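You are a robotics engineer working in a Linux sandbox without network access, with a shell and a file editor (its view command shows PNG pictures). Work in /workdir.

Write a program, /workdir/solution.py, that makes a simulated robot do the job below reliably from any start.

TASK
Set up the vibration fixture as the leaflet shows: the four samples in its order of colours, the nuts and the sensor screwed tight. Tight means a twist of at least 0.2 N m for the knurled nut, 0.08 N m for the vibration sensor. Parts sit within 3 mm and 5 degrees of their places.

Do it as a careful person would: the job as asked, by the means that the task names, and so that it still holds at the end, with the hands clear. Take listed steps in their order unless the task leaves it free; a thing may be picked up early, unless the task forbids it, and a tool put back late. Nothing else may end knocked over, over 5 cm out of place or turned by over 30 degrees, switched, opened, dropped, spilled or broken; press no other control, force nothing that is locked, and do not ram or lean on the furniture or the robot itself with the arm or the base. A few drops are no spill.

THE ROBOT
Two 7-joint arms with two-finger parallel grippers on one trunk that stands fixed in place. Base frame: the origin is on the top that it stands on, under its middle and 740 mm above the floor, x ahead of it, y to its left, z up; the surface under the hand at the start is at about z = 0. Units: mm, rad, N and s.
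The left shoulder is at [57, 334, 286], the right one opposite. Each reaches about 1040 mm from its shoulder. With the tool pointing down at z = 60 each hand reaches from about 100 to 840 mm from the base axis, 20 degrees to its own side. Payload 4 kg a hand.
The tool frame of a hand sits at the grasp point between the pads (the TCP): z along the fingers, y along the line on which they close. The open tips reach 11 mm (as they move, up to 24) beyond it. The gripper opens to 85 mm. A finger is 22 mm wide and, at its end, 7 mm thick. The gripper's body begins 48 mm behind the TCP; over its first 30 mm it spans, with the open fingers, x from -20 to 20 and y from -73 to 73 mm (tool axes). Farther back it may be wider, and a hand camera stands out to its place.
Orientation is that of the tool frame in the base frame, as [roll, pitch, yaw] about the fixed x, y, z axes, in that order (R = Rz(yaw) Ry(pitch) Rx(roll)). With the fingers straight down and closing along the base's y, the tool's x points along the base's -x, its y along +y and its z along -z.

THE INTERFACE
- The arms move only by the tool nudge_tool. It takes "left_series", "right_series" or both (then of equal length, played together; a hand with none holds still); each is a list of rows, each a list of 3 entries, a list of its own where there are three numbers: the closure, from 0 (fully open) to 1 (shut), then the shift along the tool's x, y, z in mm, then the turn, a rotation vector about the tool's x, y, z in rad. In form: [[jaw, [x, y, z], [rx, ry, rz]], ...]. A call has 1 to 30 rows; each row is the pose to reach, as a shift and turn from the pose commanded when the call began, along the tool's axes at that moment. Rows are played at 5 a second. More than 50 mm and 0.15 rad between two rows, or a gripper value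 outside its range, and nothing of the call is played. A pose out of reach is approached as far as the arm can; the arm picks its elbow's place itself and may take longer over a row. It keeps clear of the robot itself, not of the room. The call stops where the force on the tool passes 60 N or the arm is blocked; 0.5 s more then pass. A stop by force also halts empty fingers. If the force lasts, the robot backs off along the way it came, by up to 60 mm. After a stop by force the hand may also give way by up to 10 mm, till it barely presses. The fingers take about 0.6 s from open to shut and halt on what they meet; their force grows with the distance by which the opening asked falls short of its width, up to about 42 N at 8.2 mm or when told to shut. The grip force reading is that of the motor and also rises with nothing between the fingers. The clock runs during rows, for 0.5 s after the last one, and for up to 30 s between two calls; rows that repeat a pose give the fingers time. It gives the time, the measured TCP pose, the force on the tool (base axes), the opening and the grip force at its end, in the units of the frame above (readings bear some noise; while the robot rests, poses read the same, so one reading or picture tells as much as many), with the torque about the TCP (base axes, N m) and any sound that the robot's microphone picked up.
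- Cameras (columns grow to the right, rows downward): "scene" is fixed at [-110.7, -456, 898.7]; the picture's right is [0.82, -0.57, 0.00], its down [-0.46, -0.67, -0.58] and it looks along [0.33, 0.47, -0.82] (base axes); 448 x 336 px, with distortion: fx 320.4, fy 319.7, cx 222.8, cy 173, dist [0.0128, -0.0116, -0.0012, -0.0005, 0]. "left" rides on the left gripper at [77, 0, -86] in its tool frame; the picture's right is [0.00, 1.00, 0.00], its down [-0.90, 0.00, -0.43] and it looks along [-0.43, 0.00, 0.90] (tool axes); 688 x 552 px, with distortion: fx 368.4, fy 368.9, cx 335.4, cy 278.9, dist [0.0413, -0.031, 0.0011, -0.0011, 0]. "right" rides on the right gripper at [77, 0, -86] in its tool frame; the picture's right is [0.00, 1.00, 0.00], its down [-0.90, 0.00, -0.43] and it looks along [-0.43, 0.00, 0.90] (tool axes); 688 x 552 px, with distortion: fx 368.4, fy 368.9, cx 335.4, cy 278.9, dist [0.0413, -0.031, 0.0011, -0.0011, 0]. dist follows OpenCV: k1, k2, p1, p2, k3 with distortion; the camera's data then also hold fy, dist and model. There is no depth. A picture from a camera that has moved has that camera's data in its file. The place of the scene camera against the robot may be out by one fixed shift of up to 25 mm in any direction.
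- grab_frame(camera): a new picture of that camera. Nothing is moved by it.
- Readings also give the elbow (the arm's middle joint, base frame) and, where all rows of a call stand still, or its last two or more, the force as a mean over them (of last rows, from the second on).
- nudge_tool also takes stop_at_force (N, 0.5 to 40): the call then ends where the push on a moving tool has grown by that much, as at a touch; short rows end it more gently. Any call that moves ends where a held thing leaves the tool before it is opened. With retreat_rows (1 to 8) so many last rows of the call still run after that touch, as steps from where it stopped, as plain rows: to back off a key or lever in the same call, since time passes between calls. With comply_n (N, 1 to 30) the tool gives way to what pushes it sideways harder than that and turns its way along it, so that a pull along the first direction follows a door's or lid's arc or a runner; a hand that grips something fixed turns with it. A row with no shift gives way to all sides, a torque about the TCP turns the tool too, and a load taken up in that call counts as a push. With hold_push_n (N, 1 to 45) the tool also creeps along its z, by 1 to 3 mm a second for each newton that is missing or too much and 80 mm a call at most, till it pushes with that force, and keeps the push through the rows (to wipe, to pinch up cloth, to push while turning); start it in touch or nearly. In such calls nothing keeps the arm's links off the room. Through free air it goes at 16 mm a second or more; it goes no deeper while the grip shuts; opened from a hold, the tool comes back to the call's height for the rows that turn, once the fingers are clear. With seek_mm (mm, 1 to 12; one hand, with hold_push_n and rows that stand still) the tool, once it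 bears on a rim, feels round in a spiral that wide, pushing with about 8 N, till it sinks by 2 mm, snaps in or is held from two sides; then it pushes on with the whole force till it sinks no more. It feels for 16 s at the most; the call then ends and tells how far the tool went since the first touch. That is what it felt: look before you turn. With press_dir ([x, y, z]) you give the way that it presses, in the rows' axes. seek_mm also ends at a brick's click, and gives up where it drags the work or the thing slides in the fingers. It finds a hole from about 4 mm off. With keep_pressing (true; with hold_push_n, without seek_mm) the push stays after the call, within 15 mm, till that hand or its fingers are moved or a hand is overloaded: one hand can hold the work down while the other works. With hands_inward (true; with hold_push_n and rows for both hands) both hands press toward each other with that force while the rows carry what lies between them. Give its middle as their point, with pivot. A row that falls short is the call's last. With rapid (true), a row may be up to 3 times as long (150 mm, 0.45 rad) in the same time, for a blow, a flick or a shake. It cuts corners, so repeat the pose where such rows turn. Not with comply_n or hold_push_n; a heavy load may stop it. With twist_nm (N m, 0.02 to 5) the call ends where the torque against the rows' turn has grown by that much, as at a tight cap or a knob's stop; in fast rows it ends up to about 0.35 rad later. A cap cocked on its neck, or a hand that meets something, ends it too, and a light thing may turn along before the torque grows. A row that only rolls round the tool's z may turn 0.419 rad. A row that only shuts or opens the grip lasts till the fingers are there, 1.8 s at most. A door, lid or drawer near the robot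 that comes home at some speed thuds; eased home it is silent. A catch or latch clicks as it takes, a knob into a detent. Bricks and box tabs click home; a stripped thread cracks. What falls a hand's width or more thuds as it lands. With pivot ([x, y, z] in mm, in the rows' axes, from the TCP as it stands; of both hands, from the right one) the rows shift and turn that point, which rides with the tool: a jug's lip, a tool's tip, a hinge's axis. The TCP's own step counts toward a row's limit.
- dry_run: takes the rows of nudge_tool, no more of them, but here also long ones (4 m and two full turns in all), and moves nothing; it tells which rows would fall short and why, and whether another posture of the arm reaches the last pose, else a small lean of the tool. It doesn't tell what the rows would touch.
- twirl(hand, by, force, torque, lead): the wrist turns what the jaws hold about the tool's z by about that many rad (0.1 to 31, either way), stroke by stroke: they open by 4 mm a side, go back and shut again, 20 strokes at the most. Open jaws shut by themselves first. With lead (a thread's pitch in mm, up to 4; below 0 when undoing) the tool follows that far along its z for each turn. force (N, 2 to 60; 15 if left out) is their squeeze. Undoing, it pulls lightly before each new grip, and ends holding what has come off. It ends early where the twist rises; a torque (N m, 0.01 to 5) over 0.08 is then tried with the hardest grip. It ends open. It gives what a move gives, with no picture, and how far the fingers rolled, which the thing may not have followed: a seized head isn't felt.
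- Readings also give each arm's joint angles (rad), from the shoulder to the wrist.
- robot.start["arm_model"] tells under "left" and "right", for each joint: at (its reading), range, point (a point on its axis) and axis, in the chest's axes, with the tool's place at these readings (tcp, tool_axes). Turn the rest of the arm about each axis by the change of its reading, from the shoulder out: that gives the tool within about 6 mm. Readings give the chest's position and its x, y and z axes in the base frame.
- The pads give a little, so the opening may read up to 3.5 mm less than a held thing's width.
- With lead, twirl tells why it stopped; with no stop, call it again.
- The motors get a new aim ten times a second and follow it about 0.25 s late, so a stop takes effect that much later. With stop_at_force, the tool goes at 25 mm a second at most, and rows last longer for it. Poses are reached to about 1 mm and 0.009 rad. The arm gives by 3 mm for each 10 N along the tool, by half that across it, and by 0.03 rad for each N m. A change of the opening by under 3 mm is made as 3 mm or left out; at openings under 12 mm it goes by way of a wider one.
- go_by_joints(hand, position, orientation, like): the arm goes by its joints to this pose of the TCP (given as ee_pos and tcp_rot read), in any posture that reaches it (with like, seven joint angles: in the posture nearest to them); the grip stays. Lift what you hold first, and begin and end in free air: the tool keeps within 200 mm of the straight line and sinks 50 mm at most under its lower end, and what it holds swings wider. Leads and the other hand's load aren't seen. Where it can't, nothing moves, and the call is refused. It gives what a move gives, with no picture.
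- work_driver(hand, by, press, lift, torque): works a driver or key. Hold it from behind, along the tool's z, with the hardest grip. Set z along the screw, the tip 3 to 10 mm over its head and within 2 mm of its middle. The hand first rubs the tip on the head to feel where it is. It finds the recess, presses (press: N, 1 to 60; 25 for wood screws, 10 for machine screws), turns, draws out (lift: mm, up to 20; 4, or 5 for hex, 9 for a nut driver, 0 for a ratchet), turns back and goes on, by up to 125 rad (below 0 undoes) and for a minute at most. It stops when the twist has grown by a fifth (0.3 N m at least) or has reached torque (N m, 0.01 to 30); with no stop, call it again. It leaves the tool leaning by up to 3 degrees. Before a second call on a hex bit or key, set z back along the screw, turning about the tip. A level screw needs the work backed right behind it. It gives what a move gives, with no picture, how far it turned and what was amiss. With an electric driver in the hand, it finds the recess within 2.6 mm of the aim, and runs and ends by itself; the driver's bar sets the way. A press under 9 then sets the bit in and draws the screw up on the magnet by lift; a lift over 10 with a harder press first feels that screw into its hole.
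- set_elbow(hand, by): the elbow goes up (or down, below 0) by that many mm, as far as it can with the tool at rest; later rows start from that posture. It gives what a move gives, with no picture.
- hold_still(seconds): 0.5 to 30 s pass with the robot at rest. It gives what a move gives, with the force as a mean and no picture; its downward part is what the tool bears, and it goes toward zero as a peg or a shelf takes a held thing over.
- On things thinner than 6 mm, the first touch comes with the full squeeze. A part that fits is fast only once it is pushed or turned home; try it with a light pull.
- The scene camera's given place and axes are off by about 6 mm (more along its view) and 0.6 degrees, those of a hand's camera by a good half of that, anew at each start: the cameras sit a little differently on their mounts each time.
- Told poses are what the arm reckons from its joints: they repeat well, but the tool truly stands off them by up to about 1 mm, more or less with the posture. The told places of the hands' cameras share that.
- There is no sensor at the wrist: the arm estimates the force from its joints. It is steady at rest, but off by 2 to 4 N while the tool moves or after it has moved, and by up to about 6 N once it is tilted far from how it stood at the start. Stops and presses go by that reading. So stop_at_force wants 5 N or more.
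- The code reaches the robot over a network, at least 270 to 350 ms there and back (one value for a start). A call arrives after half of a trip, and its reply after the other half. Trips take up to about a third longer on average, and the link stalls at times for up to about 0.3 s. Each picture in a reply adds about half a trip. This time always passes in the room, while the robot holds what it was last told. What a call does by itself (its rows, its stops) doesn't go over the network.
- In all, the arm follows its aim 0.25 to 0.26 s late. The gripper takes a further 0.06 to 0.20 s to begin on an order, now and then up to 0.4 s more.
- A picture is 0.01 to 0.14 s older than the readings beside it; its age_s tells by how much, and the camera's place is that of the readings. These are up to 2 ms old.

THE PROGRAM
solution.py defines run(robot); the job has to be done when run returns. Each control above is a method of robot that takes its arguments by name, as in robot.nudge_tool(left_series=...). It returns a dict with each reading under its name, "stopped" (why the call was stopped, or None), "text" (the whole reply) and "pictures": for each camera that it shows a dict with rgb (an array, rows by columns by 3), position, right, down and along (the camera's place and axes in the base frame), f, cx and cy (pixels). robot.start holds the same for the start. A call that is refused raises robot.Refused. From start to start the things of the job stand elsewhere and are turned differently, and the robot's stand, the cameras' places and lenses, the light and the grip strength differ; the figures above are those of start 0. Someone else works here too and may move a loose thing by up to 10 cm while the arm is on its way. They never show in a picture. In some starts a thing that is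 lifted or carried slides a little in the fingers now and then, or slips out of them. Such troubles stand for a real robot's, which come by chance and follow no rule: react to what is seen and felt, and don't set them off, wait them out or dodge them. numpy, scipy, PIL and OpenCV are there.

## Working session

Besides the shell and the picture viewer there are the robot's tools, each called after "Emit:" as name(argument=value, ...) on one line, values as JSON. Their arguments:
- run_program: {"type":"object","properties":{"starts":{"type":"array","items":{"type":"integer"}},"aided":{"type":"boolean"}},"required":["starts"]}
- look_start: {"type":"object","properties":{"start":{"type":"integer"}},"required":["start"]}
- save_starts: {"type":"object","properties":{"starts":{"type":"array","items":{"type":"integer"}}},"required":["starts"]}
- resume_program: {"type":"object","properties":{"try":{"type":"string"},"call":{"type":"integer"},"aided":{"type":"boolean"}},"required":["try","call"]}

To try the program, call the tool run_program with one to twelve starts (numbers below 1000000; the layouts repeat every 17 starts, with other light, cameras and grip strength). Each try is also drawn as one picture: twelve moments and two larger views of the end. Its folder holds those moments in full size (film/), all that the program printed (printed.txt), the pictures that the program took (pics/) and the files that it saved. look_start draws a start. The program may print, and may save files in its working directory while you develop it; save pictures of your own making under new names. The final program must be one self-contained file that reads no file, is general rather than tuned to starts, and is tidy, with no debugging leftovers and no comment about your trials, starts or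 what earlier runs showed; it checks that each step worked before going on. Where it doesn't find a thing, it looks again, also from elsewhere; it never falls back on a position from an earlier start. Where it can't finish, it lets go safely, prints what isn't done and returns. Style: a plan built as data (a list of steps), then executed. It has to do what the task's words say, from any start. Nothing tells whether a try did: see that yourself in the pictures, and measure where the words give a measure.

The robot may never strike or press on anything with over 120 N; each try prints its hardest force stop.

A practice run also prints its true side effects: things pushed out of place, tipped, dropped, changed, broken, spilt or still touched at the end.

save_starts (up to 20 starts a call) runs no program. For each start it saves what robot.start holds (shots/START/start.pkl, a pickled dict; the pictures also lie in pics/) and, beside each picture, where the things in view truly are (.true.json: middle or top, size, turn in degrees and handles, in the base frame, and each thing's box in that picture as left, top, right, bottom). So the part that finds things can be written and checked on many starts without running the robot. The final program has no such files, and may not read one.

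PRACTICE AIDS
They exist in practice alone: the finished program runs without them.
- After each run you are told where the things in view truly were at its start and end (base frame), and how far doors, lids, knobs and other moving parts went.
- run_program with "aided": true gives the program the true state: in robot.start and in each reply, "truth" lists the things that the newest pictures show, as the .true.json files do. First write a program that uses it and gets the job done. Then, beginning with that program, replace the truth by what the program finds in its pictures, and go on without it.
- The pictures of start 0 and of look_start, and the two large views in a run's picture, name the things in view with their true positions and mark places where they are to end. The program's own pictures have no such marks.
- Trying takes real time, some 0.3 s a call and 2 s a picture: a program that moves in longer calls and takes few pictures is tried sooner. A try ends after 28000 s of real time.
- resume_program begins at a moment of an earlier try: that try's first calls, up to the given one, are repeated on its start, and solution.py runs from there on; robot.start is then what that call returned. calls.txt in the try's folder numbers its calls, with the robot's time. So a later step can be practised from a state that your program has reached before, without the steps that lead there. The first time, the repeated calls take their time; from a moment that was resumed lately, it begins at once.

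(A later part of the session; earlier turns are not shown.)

```bash
cd /workdir && cat dev/src/h_*.py
```

```text
# ---------------------------------------------------------------------------------------------
# Choosing grips
# ---------------------------------------------------------------------------------------------

Reach = namedtuple("Reach", "cost like opening")
Reach.__doc__ = "How an arm gets at a part in some grip: the turn of the part that it counts on, and how wide it opens."
Move = namedtuple("Move", "cost arm grip stop", defaults=(np.inf, None, None, None))
Move.__doc__ = "A way to take a part, with the pose to put it down in if it can't go to its seat at once."
REGRIP_COST = 6.0


def way_out(tool):
    """From a part on the table: straight up, then back along the fingers."""
    return [tool, shift(z=20) @ tool, shift(z=20) @ tool @ shift(z=-45)]


def reaches(arm, part, pose, grips, way, things, margins):
    """The best Reach for each of the grips in which the arm can follow its way from the part at this pose."""
    things, found = things + arm.robot_around(), {}
    open_centres, open_radii = hand_balls(FULL_OPENING)
    for grip in grips:
        tools = pose @ part.likes @ inv(grip.hold)
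        hands = [hand_balls(grip.width + margin) for margin in margins]
        usable = (tools[:, 2, 2] < -0.38) & ((apply(tools, hands[-1][0])[..., 2] - hands[-1][1]).min(1) > 1)
        if not usable.any():
            continue
        likes, tools = part.likes[usable], tools[usable]
        ways = np.stack(way(tools), 1)
        cost = grip.cost + 0.15 * arm.roll_to(tools) + arm.strain(ways.reshape(-1, 4, 4)).reshape(len(tools), -1).max(1)
        for tool in part.failed:
            near = inv(tool) @ tools
            cost += 4 * ((norm(origin(near), axis=1) < 20) & (norm(turn_of(near), axis=1) < 0.3))
        dense = np.concatenate((ways, (ways[:, 1:] + ways[:, :-1]) / 2), 1)
        when_open = clearance(apply(ways[:, -1], open_centres), open_radii, things, 12.0) - 3
        for extra, (margin, (centres, radii)) in enumerate(zip(margins, hands)):
            balls = apply(dense, centres)
            room = np.minimum(clearance(balls, radii, things, 9.0).min(1), when_open)
            clear = (room > 1.5) & ((balls[..., 2] - radii).min((1, 2)) > 1)
            total = np.where(clear, cost + extra + 3 * (1 - room / 9) ** 2, np.inf)
            if total.min() < (found[grip].cost if grip in found else np.inf):
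                found[grip] = Reach(total.min(), likes[total.argmin()], grip.width + margin)
    return found


def on_table(arm, part, pose, grips):
    return reaches(arm, part, pose, grips, way_out, arm.cell.obstacles(but=[part]), (15, 8))


def at_seat(arm, part, seat):
    """The grips that fit a part are made to pass close by the samples, so these are left out of account."""
    samples = [other for other in arm.cell.parts if other.fitted and "sample" in other.name]
    return reaches(arm, part, arm.cell.plate @ seat.pose, [grip for grip in part.grips if grip.fits], seat.way,
                   arm.cell.obstacles(but=[part, *samples]), (5,))


def cheapest(starts, ends):
    """The best Move between two places, from the arms' reaches at each."""
    return min((Move(starts[arm][grip].cost + ends[arm][grip].cost + 0.7 * (arm is not arm.cell.working), arm, grip)
                for arm in starts for grip in starts[arm] if grip in ends[arm]), key=lambda move: move.cost, default=Move())


def free_poses(cell, part, rests):
    """For one open place on the table after another, the ways in which the part could lie there."""
    points, things = cell.table_points(), cell.obstacles(but=[part]) + MAST + column("left") + column("right")
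    room = clearance(points[:, None], 0.0, things, 200.0)
    cost = norm(points - origin(cell.plate), axis=1) - 4 * room.clip(max=110) + 2 * (190 - points[:, 0]).clip(0)
    cost[(room < 40) | ~cell.on_table(points, part.shape.radius + 60)] = np.inf
    while np.isfinite(cost.min()):
        spot = points[cost.argmin()]
        poses = [shift(*spot[:2]) @ about(z=yaw) @ rest for rest in rests
                 for yaw in part.turns(rest)[::1 + len(part.turns(rest)) // 7]]
        yield [pose for pose in poses if clearance(apply(pose, part.shape.skin), 0.0, things) > 15]
        cost[norm(points - spot, axis=1) < 90] = np.inf


def by_stops(cell, part, starts, ends):
    """The first Move of the best way to the seat on which the part is put down and taken anew, up to three times."""
    grips = {arm: {*sorted(found, key=lambda grip: found[grip].cost)[:4], *ends[arm],
                   *(grip for grip in part.grips if grip.cost < 1 or part.handled and grip.cost < 2)}
             for arm, found in starts.items()}
    rests = [rest for rest in part.rests if origin(rest)[2] < 30]
    poses, stops, best = [], [], Move()
    for count, more in enumerate(itertools.islice(free_poses(cell, part, rests), 12), 1):
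        poses += more
        stops += [{arm: on_table(arm, part, pose, grips[arm]) for arm in starts} for pose in more]
        onward = np.array([cheapest(stop, ends).cost for stop in stops])
        hops = np.array([[cheapest(stop, other).cost for other in stops] for stop in stops]) + REGRIP_COST
        for _ in range(2 * bool(stops)):
            onward = np.minimum(onward, (hops + onward).min(1))
        for pose, stop, rest_of_way in zip(poses, stops, onward):
            move = cheapest(starts, stop)
            if move.cost + REGRIP_COST + rest_of_way < best.cost:
                best = move._replace(cost=move.cost + REGRIP_COST + rest_of_way, stop=pose)
        if count >= 2 and best.cost < 5 * count:
            break
    return best


def next_move(cell, seat):
    """The part to take for this seat, and how."""
    parts = cell.at_hand(seat.kind)
    for awkward in (False, True):
        options = []
        for part in parts:
            grips = pinches(part) if awkward else part.grips
            starts = {arm: on_table(arm, part, part.pose, grips) for arm in cell.arms.values()}
            ends = {arm: at_seat(arm, part, seat) for arm in starts}
            if any(starts.values()) and any(ends.values()):
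                options.append((cheapest(starts, ends), part, starts, ends))
        for move, part, starts, ends in sorted(options, key=lambda option: option[0].cost):
            if move.cost > REGRIP_COST + 5:
                move = min(move, by_stops(cell, part, starts, ends), key=lambda move: move.cost)
            if move.arm:
                return part, move
    for part in parts:
        part.pose = None
    raise NoWay(f"no hand can get at the {seat.kind}")


# ---------------------------------------------------------------------------------------------
# Taking parts and putting them down
# ---------------------------------------------------------------------------------------------

TOUCH = 7.0


def holds(arm, grip):
    return -4.5 < arm.opening - grip.width < 2.5


def look_at_load(arm):
    """Finds how the held part sits in the fingers now, and gives the view. One picture tells the distance poorly,
    so the part is taken either to have kept its height or to have slid straight down."""
    if not holds(arm, arm.grip):
        raise Trouble(f"the {arm.load.name} does not sit in the fingers")
    view = arm.look()
    axes, known = about(z=station(view.tool)[3])[:3, :3], view.tool @ arm.hold
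    fitted = partial(fit_edges, [view], arm.load.shape, axes=axes)
    pose, support = fitted(known, (1.0, 0.5, 0.1, 0.004, 0.02, 0.008))
    merit = support - 0.04 * norm(origin(pose) - origin(known))
    slips = [(0, 0), *itertools.product((4, 9), (0, -0.1, 0.1))][:None if merit < 0.63 else 1]
    slid, slid_support = max((fitted(moved_to(frame(turn=pitch * axes[:, 1]) @ known, origin(known) - (0, 0, drop)),
                                     (0.2, 0.5, 2.5, 0.004, 0.04, 0.008)) for drop, pitch in slips),
                             key=lambda one: one[1])
    if origin(slid)[2] < origin(known)[2] - 1.5 and slid_support > merit - 0.03:
        pose, support = fitted(slid, (1.0, 0.5, 0.1, 0.004, 0.02, 0.008))
    if support < 0.4:
        raise Trouble(f"the {arm.load.name} can't be made out in the fingers")
    arm.hold = inv(view.tool) @ pose
    return view


def approach(arm, part, grip):
    """Brings the hand over the part and makes sure of its pose. Gives the grip's pose and the opening for it."""
    cell = arm.cell
    for _ in range(3):
        reach = on_table(arm, part, part.pose, [grip]).get(grip)
        if reach is None:
            raise Trouble(f"the {part.name} can't be taken as planned")
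        low, above, hover = way_out(part.pose @ reach.like @ inv(grip.hold))
        try:
            arm.travel(hover, above, low)
        except NoWay:
            part.failed.append(low)
            raise
        view, known = arm.look(), cell.lost()
        cell.review(view, part)
        if cell.lost() != known:
            cell.search_nearby([view])
        if part.pose is None:
            break
        tool = min(part.pose @ part.likes @ inv(grip.hold), key=lambda tool: gap(tool, low)[1])
        if gap(tool, low)[0] > 15:
            break
        if gap(tool, low)[1] < 0.3 and gap(arm.tool, hover)[0] < 5:
            return tool, reach.opening
    raise Trouble(f"the {part.name} is no longer where it was")


def take(arm, part, grip):
    tool, opening = approach(arm, part, grip)
    low, above, hover = way_out(tool)
    arm.set_opening(opening)
    blocked = arm.line(hover, above, low, step=5.0, stop_at_force=TOUCH + 3)
    view = arm.look()
    pose, support = fit_edges([view], part.seen_as, part.pose, (1.5, 1.5, 0.2, 0, 0, 0.015))
    offset = origin(inv(view.tool) @ pose) - origin(grip.hold)
    if not blocked and support > 0.45 and norm(offset) < 5:
        arm.set_opening(0)
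    if arm.closure < 1 or not holds(arm, grip):
        arm.set_opening(opening)
        part.failed.append(low)
        part.lose()
        raise Trouble(f"the {part.name} was not between the fingers as it should be")
    if part.seen_as is not part.shape:
        arm.cell.holder, part.seen_as = part.pose, part.shape
    arm.load, arm.grip, arm.hold = part, grip, shift(*offset * (1, 0, 1)) @ grip.hold
    part.pose, part.handled, part.failed = None, True, []
    arm.line(above, hover, step=12.0)
    look_at_load(arm)


def let_go(arm, opening):
    part, arm.load = arm.load, None
    part.pose = arm.tool @ arm.hold
    arm.set_opening(opening)


def back_off(arm):
    """Takes the hand away from whatever it is at, and opens it."""
    if origin(arm.tool)[2] < 125:
        if arm.opening > FULL_OPENING * (1 - arm.closure) + 1.5:
            arm.set_opening(arm.opening + 6)
        _, above, hover = way_out(arm.aim)
        with suppress(NoWay):
            if arm.line(above, step=5.0, stop_at_force=15):
                raise Trouble(f"the {arm.side} hand is caught")
            arm.line(hover, step=12.0)
    if arm.closure:
        arm.set_opening(FULL_OPENING)


def put_down(arm, pose):
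    part, grip = arm.load, arm.grip
    reach = on_table(arm, part, pose, [grip]).get(grip)
    if reach is None:
        raise NoWay(f"the {part.name} can't be put down as planned")
    arm.travel(*way_out(pose @ reach.like @ inv(arm.hold))[::-1])
    with suppress(Trouble):
        look_at_load(arm)
    low, above, hover = way_out(pose @ reach.like @ inv(arm.hold))
    arm.line(hover, above, shift(z=-2) @ low, step=5.0, stop_at_force=TOUCH)
    let_go(arm, reach.opening)
    part.pose = pose
    back_off(arm)


def put_aside(arm):
    """Puts the held part down on the first open place where that can be done, if there is one."""
    part = arm.load
    for rests in (part.rests[:1], part.rests[1:]):
        for poses in itertools.islice(free_poses(arm.cell, part, [rest for rest in rests if origin(rest)[2] < 30]), 8):
            found = [(reach.cost, pose) for pose in poses for reach in on_table(arm, part, pose, [arm.grip]).values()]
            if found:
                with suppress(NoWay):
                    return put_down(arm, min(found, key=lambda one: one[0])[1])


def fetch(cell, seat):
    """Gets a part for the seat into a hand, in a grip in which it can be fitted. Gives the arm."""
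    for arm in cell.arms.values():
        if arm.load is not None:
            if not arm.grip.fits:
                raise NoWay(f"there is no place to put the {arm.load.name} down")
            return arm
    for _ in range(4):
        if any(part.last_seen is not None for part in cell.lost()):
            cell.search_nearby()
        part, move = next_move(cell, seat)
        take(move.arm, part, move.grip)
        if move.stop is None:
            return move.arm
        put_down(move.arm, move.stop)
    raise Trouble(f"the {seat.kind} does not come into a good grip")


def recover(cell):
    """After a mishap: takes the hands clear, and empties them if that can be done."""
    for arm in cell.arms.values():
        if arm.load is not None:
            arm.set_opening(0)
            if arm.opening < 1.5:
                arm.load.last_seen, arm.load = origin(arm.tool @ arm.hold), None
            else:
                arm.rise(130)
                put_aside(arm)
        if arm is cell.working and arm.load is None:
            back_off(arm)
```

```bash
cd /workdir && cat dev/src/i_*.py; cat dev/hooks.py dev/x_steps.py
```

```text
# ---------------------------------------------------------------------------------------------
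# Fitting parts
# ---------------------------------------------------------------------------------------------

@dataclass(eq=False)
class Seat:
    """A part's place on the fixture."""
    kind: str
    pose: np.ndarray            # in the plate's frame
    depth: float                # how far above its place the part first meets the fixture
    pitch: float = 0.0          # of its thread
    torque: float = 0.0
    guided: bool = True         # whether the fixture holds the part all round
    base: "Seat" = None         # the part that it sits on, if that is a better guide than the plate
    part: Part = None

    def way(self, tool):
        """The poses that the tool goes through, from the seat outwards."""
        turned_on = [tool @ about(z=angle) for angle in (1.6, 0.8) if self.pitch]
        return [*turned_on, tool, shift(z=self.depth + 20) @ tool]


def seat_in(view, seat):
    """The seat's pose as this very picture shows it."""
    arm, cell = view.arm, view.arm.cell
    screens = [] if arm.load is None else placed(view.tool @ arm.hold, arm.load.shape.boxes)
    base = seat.base and seat.base.part
    plate, support = fit_edges([view], PLATE, cell.plate, (1.2, 1.2, 0.6, 0.003, 0.003, 0.008), cell.plate[:3, :3],
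                               screens + cell.part_boxes())
    plate = plate if support > 0.4 else cell.plate
    if base:
        pose, support = fit_edges([view], base.shape, plate @ seat.base.pose, (0.4, 0.4, 0.1, 0, 0, 0.02),
                                  screens=screens + cell.part_boxes(but=[base]))
        plate = pose @ inv(seat.base.pose) if support > 0.4 else plate
    return plate @ seat.pose


def offset_from_seat(view, seat, guess, spread):
    """Finds the seat's part near `guess`, a pose relative to the seat. Gives the seat's pose and that offset."""
    cell, home = view.arm.cell, seat_in(view, seat)
    pose, support = fit_edges([view], seat.part.shape, home @ guess, spread, home[:3, :3],
                              cell.screens() + cell.part_boxes(but=[seat.part]))
    if support < 0.4:
        raise Trouble(f"the {seat.kind} can't be seen in its place")
    return home, inv(home) @ pose


def line_up(arm, seat, like):
    """Brings the held part just over its seat. Gives the tool's pose with the part at home."""
    for attempt in range(4):
        home = seat_in(look_at_load(arm), seat) @ like @ inv(arm.hold)
        distance, angle = gap(arm.hold, arm.grip.hold)
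        if distance > arm.load.slack or angle > 0.2:
            raise Trouble(f"the {seat.kind} has slid in the fingers")
        error = (origin(home) - origin(arm.aim))[:2]
        arm.line(shift(z=seat.depth + 3) @ home, step=8.0)
        if attempt and norm(error) < 1:
            break
    return home


def bring(cell, seat):
    """Brings a part to just over the seat. Gives the arm, and the turn of the part that it counts on."""
    arm = fetch(cell, seat)
    like = at_seat(arm, arm.load, seat)[arm.grip].like
    arm.travel(*seat.way(cell.plate @ seat.pose @ like @ inv(arm.hold))[::-1])
    return arm, like


def leave(arm):
    """Takes the open hand up from a seat. Gives its view of it."""
    arm.rise(135)
    arm.set_opening(FULL_OPENING)
    return arm.look()


def confirm(cell, seat, views):
    """Makes sure that the part is in its seat, if need be by more looks. If it is not, it counts as lost."""
    part = seat.part
    guess = inv(cell.plate @ seat.pose) @ part.pose
    for index in range(3):
        if index == len(views):
            views.append(cell.view_of(origin(part.pose), 200, unlike=views))
        with suppress(Trouble):
            _, offset = offset_from_seat(views[index], seat, guess, (1.5, 1.5, 0.7, 0.01, 0.01, 0.01))
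            distance, angle = gap(guess, offset)
            if distance < 2.8 and angle < 0.08:
                part.fitted = True
                return
    part.lose()
    seat.part = None
    raise Trouble(f"the {seat.kind} is not in its place")


def sits_true(arm, seat, like):
    """With the held part on its seat, its height is known, and so the camera tells well where it is."""
    view = arm.look()
    home = seat_in(view, seat) @ like
    pose, support = fit_edges([view], arm.load.shape, home, (2.5, 0.5, 0.1, 0.004, 0.01, 0.008), home[:3, :3])
    if support > 0.4:
        arm.hold = inv(view.tool) @ pose
    return support > 0.4 and gap(home, pose)[0] < 1.7


def goes_home(arm, seat, like, feel):
    """Lowers the held part onto its seat, if so asked feeling for the way in, and tells whether it is at home."""
    home = line_up(arm, seat, like)
    arm.line(shift(z=seat.depth - 3) @ home, shift(z=-2.5) @ home, step=3.0, stop_at_force=TOUCH)
    if feel and seat.guided and origin(arm.tool)[2] - origin(home)[2] >= 4:
        arm.feel_for_hole()
    if origin(arm.tool)[2] - origin(home)[2] < (4 if seat.guided else 8):
        if seat.guided or sits_true(arm, seat, like):
            return True
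    arm.line(shift(z=seat.depth + 8) @ home, step=5.0, stop_at_force=15)
    return False


def put_in(cell, seat):
    if seat.part:
        return confirm(cell, seat, [])
    arm, like = bring(cell, seat)
    if not any(goes_home(arm, seat, like, feel=attempt > 0) for attempt in range(5)):
        raise Trouble(f"the {seat.kind} does not go home")
    seat.part = arm.load
    let_go(arm, arm.grip.width + 5)
    seat.part.pose = cell.plate @ seat.pose @ like
    confirm(cell, seat, [leave(arm)])


# ---------------------------------------------------------------------------------------------
# Screwing
# ---------------------------------------------------------------------------------------------

class Screwing:
    """A hand at a threaded part. Heights are above the seat; angles count clockwise from the hand's first pose."""

    def __init__(self, arm, seat, part, home, height):
        self.arm, self.seat, self.height, self.angle = arm, seat, height, 0.0
        self.axis, self.hold = origin(home), next(grip for grip in part.grips if grip.fits)
        self.yaw = station(arm.aim)[3]
        angles = np.arange(-22, 23) * 0.2
        tools = np.array([self.tool(angle, 0) for angle in angles])
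        centres, radii = hand_balls(self.hold.width + 9)
        around = [other for other in arm.cell.parts if other.fitted] + [part]
        things = arm.cell.walls() + arm.cell.part_boxes(but=around) + arm.robot_around(at_rest=False)
        rolls = np.unwrap(postures(arm.side, tools)[0][:, len(SWIVELS) // 2, 6])
        rolls += arm.read("joint angles")[6] - rolls[22]
        barred = angles[(clearance(apply(tools, centres), radii, things) < 6) | (np.abs(rolls) > 2.3)]
        self.last = min(barred[barred > 0], default=4.6) - 0.2
        self.first = max(max(barred[barred < 0], default=-4.6) + 0.2, self.last - 4.2)

    def tool(self, angle, height):
        above = height + origin(inv(self.hold.hold))[2]
        return shift(*self.axis) @ shift(z=above) @ pointing_down(self.yaw - angle)

    def roll(self, angle, sink=0.0, **options):
        count = int(abs(angle) / 0.38) + 1
        shares = np.r_[np.arange(1, count + 1) / count, 1][:, None]
        stopped = self.arm.play(self.arm.aim @ frame(shares * (0, 0, sink), shares * (0, 0, angle)), **options)
        self.follow(self.angle + angle / (1 + stopped))
        return stopped

    def follow(self, about_here):
        self.angle = about_here + wrap(self.yaw - station(self.arm.aim)[3] - about_here)

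    def measure(self):
        home, offset = offset_from_seat(self.arm.look(), self.seat, shift(z=self.height), (0.1, 0.1, 1.5, 0, 0, 0))
        self.axis, self.height = origin(home), origin(offset)[2]
        self.seat.part.pose = self.arm.cell.plate @ self.seat.pose @ shift(z=self.height)

    def wind_back(self):
        """Opens, turns back, and sets the hand by the part as the camera shows it now."""
        self.arm.set_opening(self.hold.width + 9)
        self.roll(self.first - self.angle)
        self.arm.ease_elbow()
        self.measure()
        if gap(self.arm.aim, self.tool(self.angle, self.height))[0] > 0.7:
            self.arm.line(self.tool(self.angle, self.height))

    def run_down(self, gap_left):
        stopped = False
        for _ in range(20):
            self.wind_back()
            if self.height < (2.5 if stopped else gap_left + 0.2):
                return
            sink = min(self.height - gap_left, (self.last - self.angle) * self.seat.pitch / (2 * PI))
            self.arm.set_opening(self.hold.width - 3)
            stopped = self.roll(2 * PI * sink / self.seat.pitch, sink, twist_nm=0.5)
            self.height -= sink
        raise Trouble(f"the {self.seat.kind} does not run down its thread")

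    def twist(self, torque):
        """Turns on by one stroke. Tells whether the twist rose to this torque."""
        reply = self.arm.skill("twirl", by=min(self.last - self.first, 3.0), force=20, torque=torque,
                               lead=self.seat.pitch)
        self.follow(self.first + 1.5)
        return "torque asked" in reply["text"]


def start_thread(cell, seat):
    arm, like = bring(cell, seat)
    for attempt in range(4):
        home = line_up(arm, seat, like)
        arm.line(shift(z=seat.depth - 5) @ home, step=1.5, stop_at_force=TOUCH)
        if attempt % 2:
            arm.feel_for_hole()
        hand = Screwing(arm, seat, arm.load, home @ arm.hold, seat.depth)
        hand.roll(hand.last, hold_push_n=TOUCH)
        hand.height = origin(arm.tool)[2] - origin(home)[2]
        if hand.height < seat.depth - 1.8 or arm.line(shift(z=10) @ arm.aim, step=1.5, stop_at_force=TOUCH + 3):
            seat.part = arm.load
            let_go(arm, arm.grip.width + 9)
            return hand
        hand.roll(-hand.angle)
    raise Trouble(f"the {seat.kind} does not take its thread")


def reach_for(cell, seat):
    """Brings an open hand round the part that is on this thread."""
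    part = seat.part
    found = {arm: at_seat(arm, part, seat) for arm in cell.arms.values()}
    _, arm, grip, _ = cheapest(found, found)
    if arm is None:
        raise NoWay(f"no hand can get at the {seat.kind}")
    height = origin(inv(cell.plate @ seat.pose) @ part.pose)[2]
    tool = cell.plate @ seat.pose @ shift(z=height) @ found[arm][grip].like @ inv(grip.hold)
    arm.travel(shift(z=35) @ tool, tool)
    arm.set_opening(grip.width + 12)
    hand = Screwing(arm, seat, part, cell.plate @ seat.pose, height)
    hand.measure()
    if arm.line(hand.tool(0, hand.height + 20), hand.tool(0, hand.height), step=5.0, stop_at_force=TOUCH + 3):
        raise Trouble(f"the fingers met something on their way to the {seat.kind}")
    return hand


def screw_on(cell, seat):
    """Starts the part on its thread and runs it down to just short of its seat."""
    hand = reach_for(cell, seat) if seat.part else start_thread(cell, seat)
    hand.run_down(0.6)
    seat.part.fitted = True
    leave(hand.arm)


def tighten(cell, seat):
    """The arm feels a twist only roughly, so the part has to stand well over its torque twice in a row.
    If the fingers keep slipping on the seated part before that, a smaller margin will do."""
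    hand, stood, idle = reach_for(cell, seat), 0, 0
    hand.wind_back()
    for _ in range(12):
        before = hand.height
        stood = stood + 1 if hand.twist(1.25 * seat.torque + 0.08 if idle < 2 else seat.torque + 0.06) else 0
        hand.wind_back()
        idle = idle + 1 if before - hand.height < 0.25 * seat.pitch else 0
        if stood >= 2 and idle and hand.height < 1:
            return leave(hand.arm)
    raise Trouble(f"the {seat.kind} does not come tight on its seat")


# ---------------------------------------------------------------------------------------------
# The job
# ---------------------------------------------------------------------------------------------

TRIES = 8


def plan(colours):
    """The leaflet's steps, each an action and the seat that it is about. A bar rocks on the samples,
    so both of its nuts are run down before either is tightened."""
    rows = (STUD_U, -STUD_U)
    saddles = [Seat("saddle", shift(u, 0, 10) @ ASIDE, STUD_TOP) for u in rows]
    samples = [Seat(f"{colour} sample", shift(0, v, 22.7), 22, guided=False) for colour, v in zip(colours, VEES)]
    bars = [Seat("bar", shift(u, 0, 37.7) @ ASIDE, STUD_TOP - 31.7) for u in rows]
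    nuts = [Seat("nut", shift(u, v, 51.0), STUD_TOP - 43.5, pitch=1.25, torque=0.2) for u, v in STUDS]
    block_seat = Seat("block", shift(*BLOCK_AT, 10) @ ASIDE, 12)
    sensor_seat = Seat("sensor", shift(*BLOCK_AT, 32.6), 7.4, pitch=0.8, torque=0.08, base=block_seat)
    tag_seat = Seat("tag", shift(*SLOT_AT, 22.5) @ ASIDE, 15)
    return [*((put_in, seat) for seat in saddles + samples + bars),
            *((screw_on, seat) for seat in nuts),
            *((tighten, seat) for seat in nuts),
            (put_in, block_seat), (screw_on, sensor_seat), (tighten, sensor_seat), (put_in, tag_seat)]


def get_bearings(cell):
    """Finds the plate, calibrates the cameras, reads the leaflet and finds the parts. Gives the colours' order."""
    for arm in cell.arms.values():
        arm.rise(385)
    views = cell.find_plate()
    cell.find_leaflet(views)
    for arm in sorted(cell.arms.values(), key=lambda arm: arm.parked):
        views += cell.calibrate_camera(arm)
    colours = cell.read_leaflet(views)
    cell.search(cell.table_points(), 440, views)
    return colours


def persist(cell, action, *arguments):
    """Does something, clearing up and starting it anew after each mishap."""
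    for attempt in range(TRIES):
        try:
            if attempt:
                recover(cell)
            return action(cell, *arguments)
        except Trouble as trouble:
            print(f"Mishap: {trouble}")
    raise Trouble(f"{TRIES} tries have failed")


def stand_clear(cell):
    """Lets go of whatever is held and takes the hands away."""
    with suppress(Trouble):
        recover(cell)
    for arm in cell.arms.values():
        with suppress(Trouble):
            if arm.load is not None:
                arm.line(shift(z=-origin(arm.aim)[2]) @ arm.aim, step=5.0, stop_at_force=TOUCH)
                let_go(arm, arm.opening + 8)
                back_off(arm)
            arm.park()


def run(robot):
    cell, steps = Cell(robot), None
    try:
        steps = plan(persist(cell, get_bearings))
        while steps:
            persist(cell, *steps[0])
            steps.pop(0)
        print("The fixture is set up.")
    except Trouble as trouble:
        left = "everything" if steps is None else ", ".join(f"{action.__name__} {seat.kind}" for action, seat in steps)
        print(f"Given up, as {trouble}. Not done: {left}.")
    stand_clear(cell)


import re,time,pickle,traceback,os,base64,zlib
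np.set_printoptions(precision=2,suppress=True,linewidth=200)
LOG=open('log.txt','w'); T0=time.time(); PICS=[]; NCALL=[0]; TAG_=['']; FITS=[]; CELL=[None]
_print=print
def log(*a): _print(f'[{time.time()-T0:5.0f}]',*a,file=LOG,flush=True)
def p6(T): return f"{origin(T)} {np.degrees(turn_of(T))}"
_call=Cell.call
def _logged(s,control,**k):
    t=time.time(); NCALL[0]+=1; CELL[0]=s
    opts={a:b for a,b in k.items() if 'series' not in a and a not in('like','orientation')}; n=''.join(a[0]+str(len(b)) for a,b in k.items() if 'series' in a)
    try: r=_call(s,control,**k)
    except Trouble as e: log(NCALL[0],control,'REFUSED',e); raise
    if control=='twirl' and 'fingers rolled' not in r: log('KEYS',list(r)); r['fingers rolled']=float(re.search(r'rolled: (-?[\d.]+)',r['text'])[1])
    h='left' if 'left_series' in k or k.get('hand')=='left' else 'right'
    if control=='grab_frame':
        p=dict(r['pictures'][k['camera']],hand=k['camera'],tag=TAG_[0],call=NCALL[0],truth=r.get('truth'),mount=s.arms[k['camera']].mount if k['camera'] in SIDE else None,reading={a:b for a,b in s.reading.items() if a not in('pictures','truth')})
        p['png']=cv2.imencode('.png',p.pop('rgb'))[1]; PICS.append(p)
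        log(NCALL[0],'PIC',len(PICS)-1,k['camera'])
    elif control=='dry_run':
        if 'fall short' in r['text']: log(NCALL[0],'dry',r['text'][:100])
    else:
        extra=' '.join(l for l in r['text'].split('\n') if not l.startswith(('left_','right_','chest','time_s')))[:600] if (r['stopped'] or control!='nudge_tool' or 'seek_mm' in k or 'sound' in r['text'] or 'heard' in r['text']) else ''
        extra=re.sub(r"(left|right) joints allow a turn about the tool's z of: \[[^]]*\]",'',extra).replace("left joints allow a turn about the tool's z of",'').replace("right joints allow a turn about the tool's z of",'').replace('the commanded pose now lies on the row\'s line, as far along as the tool got','')
        log(NCALL[0],control[:5],n,opts or '',f"t={r['time_s']:.0f}",np.array(r[h+'_ee_pos']),'F',np.array(r[h+'_wrist_force']),'M',np.array(r[h+'_moment']),'w',r[h+'_grip_width'],'q',r[h+'_joint angles'] if n and int(n[1:])>6 or not n else '',extra.replace('\n',' '))
    return r
Cell.call=_logged
SHAPES={id(v):k for k,v in list(globals().items()) if isinstance(v,Shape)}
_fit=fit_edges
def fit_edges(views,shape,pose,spread,axes=np.eye(3),screens=()):
    r=_fit(views,shape,pose,spread,axes,screens)
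    if len(views)==1 and TAG_[0] and getattr(views[0],'index',-1)==len(PICS)-1:
        name=SHAPES.get(id(shape),'sample'); d=r[0]@inv(pose)
        FITS.append((len(PICS)-1,name,pose,r[0],r[1],spread,axes,list(map(tuple,screens))))
        log('    fit',name,axes.T@(origin(r[0])-origin(pose)),np.degrees(axes.T@turn_of(d)),f'{r[1]:.2f}')
    return r
_look=Arm.look
def _look2(s):
    v=_look(s); v.index=len(PICS)-1; return v
Arm.look=_look2
def wrap_log(name,show=lambda *a,**k:''):
    f=globals()[name]
    def g(*a,**k):
        log('>',name,show(*a,**k))
        try: return f(*a,**k)
        except Trouble as e: log('< TROUBLE',name,e); raise
    g.__name__=name; globals()[name]=g
wrap_log('take',lambda arm,part,grip:f'{arm.side} {part.name} {origin(part.pose).round()} grip {part.grips.index(grip) if grip in part.grips else (round(grip.width,1),round(grip.cost,1))}')
wrap_log('put_down',lambda arm,pose:p6(pose))
wrap_log('line_up'); wrap_log('recover'); wrap_log('leave'); wrap_log('confirm')
_m=Screwing.measure
def _m2(s):
    h=s.height; _m(s); log(f'  HEIGHT {h:.2f} -> {s.height:.2f} range {s.first:.1f} {s.last:.1f}')
Screwing.measure=_m2
_ev=Cell.evidence
def _ev2(c,views,part,pose):
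    r=_ev(c,views,part,pose)
    if len(views)==1 and TAG_[0] and views[0].index==len(PICS)-1 and part.pose is not None: log(f'    sure {part.name} {r[0]:.2f} moved {norm(origin(r[1])-origin(part.pose)):.1f}')
    return r
Cell.evidence=_ev2
_sa=Arm.start_afresh
def _sa2(s): log('> AFRESH',s.side,s.read('joint angles')); _sa(s); log('< afresh',s.read('joint angles'))
Arm.start_afresh=_sa2
_nm=next_move
def next_move(c,seat):
    t=time.process_time(); p,m=_nm(c,seat); log(f'  move cost {m.cost:.1f} stop {m.stop is not None} {time.process_time()-t:.0f}s'); return p,m
_s=Cell.search
def _s2(c,*a):
    L=c.lost(); _s(c,*a); log('  SEARCH',[(p.name,None if p.pose is None else origin(p.pose).round().tolist()) for p in L])
Cell.search=_s2
def print(*a): log('PRINT',*a); _print(*(str(x)[:110] for x in a))
def save_pics():
    c=CELL[0]
    pickle.dump(PICS,open('pics.pkl','wb')); pickle.dump(FITS,open('fits.pkl','wb')); pickle.dump(STATES,open('states.pkl','wb'))
    pickle.dump(dict(plate=c.plate,leaflet=c.leaflet,mounts={h:a.mount for h,a in c.arms.items()}),open('cell.pkl','wb'))
STATES={}
def dump_state(c,colours,steps,k):
    STATES[k]=dict(call=NCALL[0],k=k,colours=colours,plate=c.plate,leaflet=c.leaflet,holder=c.holder,
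        arms={h:(a.mount,a.table_colour,a.closure) for h,a in c.arms.items()},
        parts=[(p.pose,p.last_seen,p.handled,p.fitted,p.seen_as is p.shape) for p in c.parts],
        seats=[None if s.part is None else c.parts.index(s.part) for _,s in steps])
def load_state(c,S):
    c.plate,c.leaflet,c.holder=S['plate'],S['leaflet'],S['holder']; NCALL[0]=S['call']
    c.working=next((a for a in c.arms.values() if not a.parked),None)
    for h,a in c.arms.items(): a.mount,a.table_colour,a.closure=S['arms'][h]
    for p,(p.pose,p.last_seen,p.handled,p.fitted,bare) in zip(c.parts,S['parts']):
        if bare: p.seen_as=p.shape
    steps=plan(S['colours'])
    for (_,s),i in zip(steps,S['seats']): s.part=None if i is None else c.parts[i]
    return S['colours'],steps,S['k']

_lal=look_at_load
def look_at_load(arm):
    try: return _lal(arm)
    finally:
        T=PICS[-1]['truth']
        if T and arm.load is not None:
            P=arm.aim@arm.hold; e=apply(P,[(arm.load.shape.corners.min(0)+arm.load.shape.corners.max(0))/2])[0]; t=min(T,key=lambda t:norm(t['centre']-e))
            log('  HOLD',origin(arm.hold)-origin(arm.grip.hold),np.degrees(turn_of(arm.hold@inv(arm.grip.hold))),'true-est',t['name'],arm.tool[:3,:3].T@(t['centre']-e),'tilt',t['tilt'])
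def run(robot):
    c=Cell(robot); CELL[0]=c
    try:
        if 'RESUME' in globals(): colours,steps,k0=load_state(c,pickle.loads(base64.b64decode(RESUME)))
        else:
            colours=persist(c,get_bearings); steps=plan(colours); k0=0
            log('plate',p6(c.plate),[p6(a.mount) for a in c.arms.values()],colours)
            for p in c.parts: log('part',p.name,None if p.pose is None else origin(p.pose).round())
        for k,(action,seat) in list(enumerate(steps))[k0:globals().get('LAST',99)]:
            dump_state(c,colours,steps,k); TAG_[0]=f'{k} {seat.kind}'; log('=== STEP',k,seat.kind,'call',NCALL[0])
            persist(c,action,seat); save_pics()
        dump_state(c,colours,steps,k+1); print('ALL DONE'); log('=== END')
        if globals().get('EXTRA'):
            for a,s in steps:
                if a is tighten: persist(c,a,s)
        stand_clear(c)
    except Exception as e:
        log(traceback.format_exc()); print('FAIL',TAG_[0],repr(e))
    finally: save_pics()
```

```bash
cd /workdir && cat dev/t8.py; cat dev/lib.py; cat dev/ed.py; cat dev/ev_samples.py; cat dev/ev_tight.py; cat dev/resume.py; ls runs; df -h . | tail -1
```

```text
exec(open('dev/lib.py').read())
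import glob
cases=[]
for run in ['019_start7','015_start15','015_start2','015_start3','015_start8','017_start16','017_start7']:
    c,V=load_cell(run); seen=set(); __import__('gc').collect()
    for i,v in enumerate(V):
        if v is None: continue
        for t in v.truth or []:
            if 'nut' in t['name'] and t['centre'][2]<14 and norm(v.eye-t['centre'])<260 and v.shows(np.array([t['centre']],float)+[(0,0,8)],c.screens(),border=40)[0] and v.reading[v.arm.side+'_grip_width']>60:
                key=(tuple(t['centre']),)
                if t['tilt']>5 or key not in seen and RANDOM.random()<0.5: cases.append((run,i,v,t,c.screens()))
                seen.add(key)
print(len(cases))
for v in [x[2] for x in cases]: v.masks
class C(Cell):
    def __init__(s,scr): s.scr=scr; s.parts=[]
    def screens(s): return s.scr
for rb in (7.5,8.1):
  NUT=Shape([turned(((12.9,-2.6),(12.2,7.5)),"steel"),turned(((rb,-7.5),(rb,-2.6)),None,16 if rb==7.5 else 24)],[(0,0,7.5*up,4.0,up) for up in (1,-1)],2.0)
  n=nut(); n.handled=True
  BOSS=Shape([turned(((rb,-7.5),(rb,-3)),None,24)],spacing=0.7); n2=nut(); n2.mark=BOSS
  print('boss',rb)
  for run,i,v,t,scr in sorted(cases,key=lambda x:x[3]['tilt']):
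    c=C(scr); sight=v.sight(8,scr); row=[]
    for rest in n.rests:
        pose=best_match(v,sight,NUT,rest,np.array(t['centre']),n.turns(rest),12)[1]; s,pose=c.evidence([v],n,pose)
        con,_=edge_profiles(v,BOSS,pose,np.eye(3),1,placed(pose,[box((-8,-8,-2.6),(8,8,7.5))]) if pose[2,2]<0.9 else placed(pose,NUT.boxes[:1]))
        row.append(f'{s:.2f}({len(con):3d} {np.percentile(con.max(1),30) if len(con) else 0:.3f} {np.percentile(con.max(1),60) if len(con) else 0:.3f})')
    if rb>8 or t['tilt']>5: print(run,i,t['tilt'],round(norm(v.eye-t['centre'])),*row)
import glob,pickle,sys,json,time
for f in sorted(glob.glob('/workdir/dev/src/[a-d]*.py')): exec(compile(open(f).read(),f,'exec'))
from PIL import Image,ImageDraw
np.set_printoptions(precision=2,suppress=True,linewidth=200)
class A:
    def __init__(s,side,m=np.zeros(6)): s.side=side; s.mount=frame(m[:3],m[3:6]); s.table_colour=None
def mkview(p,arms,screens=[]):
    h=p['hand'];r=p['reading']
    v=View(p,arms[h],frame(r[h+'_ee_pos'],Rotation.from_euler('xyz',r[h+'_tcp_rot']).as_rotvec()),r[h+'_grip_width'],screens); v.tag=p.get('tag'); return v
def overlay(v,shape,pose,size=480,pad=1.15,gamma=1,centre=None,half=None,draw=True,text=''):
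    pts,_=shape.outline(apply(inv(pose),[v.eye])[0]); pts=apply(pose,pts); u=v.project(pts); ok=v.shows(pts)
    c=(u.min(0)+u.max(0))/2 if centre is None else v.project(np.array(centre,float)); h=int(max(np.ptp(u,axis=0))/2*pad)+3 if half is None else half
    x0,y0=int(c[0])-h,int(c[1])-h; z=size/(2*h)
    im=Image.fromarray((255*(v.rgb/255.)**gamma).astype(np.uint8)).crop((x0,y0,x0+2*h,y0+2*h)).resize((size,size),Image.BICUBIC); d=ImageDraw.Draw(im)
    if draw:
        for x,y in (u[ok]-[x0,y0]+.5)*z: d.ellipse((x-1,y-1,x+1,y+1),fill=(255,0,255))
    d.text((3,3),text,fill=(255,0,0))
    return im
def sheet(ims,out,cols):
    w,h=ims[0].size; W=Image.new('RGB',(w*cols,h*((len(ims)+cols-1)//cols)))
    for i,im in enumerate(ims): W.paste(im,((i%cols)*w,(i//cols)*h))
    W.save(out)
def truth_pose(t):
    n=t['name']; c=np.array(t['centre']); y=np.radians(t['yaw'])
    if 'mated' in n: return sample_shape(n.split()[0]), shift(c[0],c[1],13.5)@about(z=y+PI/2)
    if n=='vee saddle': return SADDLE, shift(*c)@about(z=y)
    if n=='clamp bar': return BAR, shift(*c)@about(z=y)
    if n=='knurled nut': return NUT, shift(c[0],c[1],7.5)
    if n=='sensor block': return BLOCK, shift(c[0],c[1],10)@about(z=y)
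    if n=='lot tag': return TAG, shift(c[0],c[1],30.5)@about(z=y)
    if n=='tag holder': return HOLDER, shift(c[0],c[1],0)@about(z=y)
    if n=='leaflet': return LEAFLET, shift(c[0],c[1],0)@about(z=y+PI/2)@shift(-96)
    if n=='vibration sensor': return SENSOR, shift(c[0],c[1],9.5)@about(z=y)@about(y=PI/2)@shift(z=-3.5)
def start_views(k):
    st=pickle.load(open(f'/workdir/shots/{k}/start.pkl','rb'))
    arms={h:A(h) for h in SIDE}
    V=[mkview(dict(st['pictures'][h],hand=h,reading=st),arms) for h in SIDE]
    T={}
    for h in('left','right','scene'):
        for t in json.load(open(f'/workdir/shots/{k}/pics/000_{h}.true.json'))['things']: T[t['name'],tuple(t['centre'])]=t
    return V,list(T.values())
for f in sorted(glob.glob('/workdir/dev/src/[e-z]*.py')): exec(compile(open(f).read(),f,'exec'))
def load_pics(run):
    P=pickle.load(open(f'/workdir/runs/{run}/pics.pkl','rb'))
    for p in P:
        if 'png' in p: p['rgb']=cv2.imdecode(p['png'],cv2.IMREAD_UNCHANGED)
    return P
class Fake:
    class Refused(Exception): pass
    def __init__(s,r): s.start=r
def load_cell(run,index=-1):
    P=load_pics(run); d=pickle.load(open(f'/workdir/runs/{run}/cell.pkl','rb'))
    c=Cell(Fake(P[index]['reading'])); c.plate,c.leaflet=d['plate'],d['leaflet']; V=[]
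    for h,m in d['mounts'].items(): c.arms[h].mount=m
    for p in P:
        if p['hand']=='scene': V.append(None); continue
        c.reading=p['reading']; a=c.arms[p['hand']]
        v=View(p,a,a.tool,a.opening,a.robot_around(at_rest=False)+a.links()[:2]); v.tag=p['tag']; v.reading=p['reading']; v.call=p['call']; v.truth=p['truth']; V.append(v)
    c.reading=P[index]['reading']
    c.truth=list({(t['name'],tuple(np.round(np.array(t['centre'])/8))):t for p in P for t in p['truth'] or []}.values())
    return c,V
def topmap(c,V,step=2.5):
    u,v=np.mgrid[560:-520:-step,800:-800:-step]; P=apply(c.plate,np.c_[u.ravel(),v.ravel(),np.full(u.size,-18.)])
    acc=np.zeros(u.shape+(3,)); W=np.zeros(u.shape)
    for w in V:
        px=w.project(P).reshape(u.shape+(2,)); ok=(px>3).all(-1)&(px<(684,548)).all(-1)
        d=norm(P-w.eye,axis=1).reshape(u.shape); wt=ok*read_at(w.sight(0,placed(c.leaflet,LEAFLET_STAND[:1])),px)*((w.eye[2]/d)**8*(300/d)**2)
        acc+=wt[...,None]*read_at(w.rgb,px); W+=wt
    im=Image.fromarray((acc/(W[...,None]+1e-9)).astype(np.uint8)); d=ImageDraw.Draw(im)
    (f,r),(b,l)=TABLE_AREA; d.rectangle([(800-l)/step,(560-b)/step,(800-r)/step,(560-f)/step],outline='red')
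    return im
NAMES={'vee saddle':'saddle','clamp bar':'bar','knurled nut':'nut','sensor block':'block','lot tag':'tag','vibration sensor':'sensor'}
def nm(t): return NAMES.get(t['name'],t['name'].replace('mated pair','sample'))
def truth_cell(k):
    V,T=start_views(k); st=pickle.load(open(f'/workdir/shots/{k}/start.pkl','rb'))
    c=Cell(Fake(st)); x,y,a={2:(249,-200,0),8:(250,100,0),15:(200,-130,0),6:(318,105,-45),16:(318,105,-45)}.get(k,(300,50,0))
    c.plate=shift(x,y,18)@about(z=np.radians(a)); c.leaflet=c.plate@shift(175,100,-18)
    for t in T:
        if t['name']=='leaflet': c.leaflet=truth_pose(t)[1]
        p=next((p for p in c.parts if p.name==nm(t) and p.pose is None),None)
        if p and all(q.pose is None or norm(origin(q.pose)-t['centre'])>12 for q in c.parts): p.pose=truth_pose(t)[1]
    return c
def draw_cell(c,s=0.55):
    im=Image.new('RGB',(int(1200*s),int(950*s)),'white'); d=ImageDraw.Draw(im)
    px=lambda P:np.c_[600-P[:,1],750-P[:,0]]*s
    def poly(P,col): d.polygon([tuple(q) for q in cv2.convexHull(px(P).astype(np.float32))[:,0]],outline=col)
    for b in c.screens()+MAST+column('left')+column('right'):
        a=np.arange(16)*PI/8; P=apply(b.pose,np.array(list(itertools.product((-1,1),repeat=3)))*b.half)
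        poly((P[:,None]+b.radius*np.c_[np.cos(a),np.sin(a),0*a]).reshape(-1,3),'grey')
    for p in c.parts:
        if p.pose is not None:
            for so in p.seen_as.solids: poly(apply(p.pose,so.points),{'steel':'purple','grey':'black','white':'cyan','yellow':'orange',None:'black'}.get(so.look,so.look))
    return im
def show_fits(run,idx,out='dev/m1.png',cols=3,scale=1.0):
    P=load_pics(run); F=pickle.load(open(f'/workdir/runs/{run}/fits.pkl','rb')); ims=[]
    for i in idx:
        p=P[i]; a=A(p['hand']); a.mount=p['mount']; v=mkview(p,{p['hand']:a})
        im=Image.fromarray(v.rgb).resize((int(688*scale),int(552*scale)),Image.BICUBIC); d=ImageDraw.Draw(im)
        for k,name,p0,p1,su,spread,axes,scr in F:
            if k==i:
                sh=globals().get(name) if name!='sample' else sample_shape('red')
                pts=apply(p1,sh.outline(apply(inv(p1),[v.eye])[0])[0]); pts=pts[v.shows(pts,[Box(*b) for b in scr])]
                for x,y in (v.project(pts)+.5)*scale: d.point((x,y),fill=(255,0,255) if name!='PLATE' else (0,200,0))
        im=im.rotate(180); ImageDraw.Draw(im).text((3,3),f'{i} {p["tag"]}',fill='red'); ims.append(im)
    sheet(ims,out,cols)
def state_cell(run,k=0):
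    S=pickle.load(open(f'/workdir/runs/{run}/states.pkl','rb'))[k]; P=load_pics(run)
    c=Cell(Fake(min(P,key=lambda p:abs(p['call']-S['call']))['reading']))
    c.plate,c.leaflet,c.holder=S['plate'],S['leaflet'],S['holder']
    for h,a in c.arms.items(): a.mount,a.table_colour,a.closure=S['arms'][h]
    for p,(p.pose,p.last_seen,p.handled,p.fitted,bare) in zip(c.parts,S['parts']):
        if bare: p.seen_as=p.shape
    return c
def sub(f,a,b,cnt=1):
    f=[x for x in __import__('glob').glob(f'/workdir/dev/src/{f}_*.py')][0] if len(f)==1 else f
    s=open(f).read(); assert a in s,(f,a); open(f,'w').write(s.replace(a,b,cnt))
def between(f,a,b,new):
    f=[x for x in __import__('glob').glob(f'/workdir/dev/src/{f}_*.py')][0] if len(f)==1 else f
    s=open(f).read(); i=s.index(a); j=s.index(b,i+1) if b else len(s); open(f,'w').write(s[:i]+new+s[j:])
exec(open('dev/lib.py').read())
for run in sys.argv[1:]:
    c,V=load_cell(run); S=pickle.load(open(f'/workdir/runs/{run}/states.pkl','rb')); cols=S[0]['colours']
    print(run)
    for col,v in zip(cols,VEES):
        sh=sample_shape(col); home=c.plate@shift(0,v,22.7); row=[]
        others=[b for w in VEES if w!=v for b in placed(c.plate@shift(0,w,22.7),sh.boxes)]+[b for u in (32,-32) for b in placed(c.plate@shift(u,0,37.7)@ASIDE,BAR.boxes)]+[b for u,w in STUDS for b in placed(c.plate@shift(u,w,51),NUT.boxes)]
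        tr=[(int(w.tag.split()[0]),apply(inv(c.plate),[t['centre']])[0][0],t['tilt']) for w in V if w and w.tag for t in w.truth or [] if col+' mated' in t['name'] and 35<t['centre'][2]<45 and norm(np.array(t['centre'])-origin(home))<15]
        by={}
        for k,u,tl in tr: by[k]=(u,tl)
        print('  ',col.ljust(6),' '.join(f'{k}:{u:+.1f}/{tl}' for k,(u,tl) in by.items() if k in(5,7,11,12,13,14,15,19)))
import sys,re
for run in sys.argv[1:]:
    out={};k=None
    for l in open(f'/workdir/runs/{run}/log.txt'):
        m=re.search(r'=== STEP (\d+)',l)
        if m: k=int(m[1])
        if k in (12,13,14,15,18):
            m=re.search(r'HEIGHT \S+ -> (\S+)',l)
            if m: out.setdefault(k,[]).append(m[1])
            m=re.search(r'twirl.*rolled: (\S+) strokes: (\d+)(.*)',l)
            if m: out.setdefault(k,[]).append(f"[{float(m[1]):.1f}/{m[2]}{'T' if 'torque asked' in m[3] else 'r' if 'stopped' in m[3] else ''}]")
    print(run)
    for k,v in out.items(): print('  ',k,*v)
import sys,pickle,base64
S=pickle.load(open(f'/workdir/runs/{sys.argv[1]}/states.pkl','rb'))[int(sys.argv[2])]
open('/workdir/dev/resume_data.py','w').write(f'RESUME={base64.b64encode(pickle.dumps(S))!r}\nLAST={sys.argv[3] if len(sys.argv)>3 else 99}\n'); print('resume at call',S['call'])
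014_start15
014_start16
015_start15
015_start2
015_start3
015_start8
016_start15
017_start15
017_start16
017_start2
017_start3
017_start7
017_start8
019_start1
019_start15
019_start16
019_start5
019_start7
019_start8
/dev/vda        252G  4.5G   77G   6% /
```

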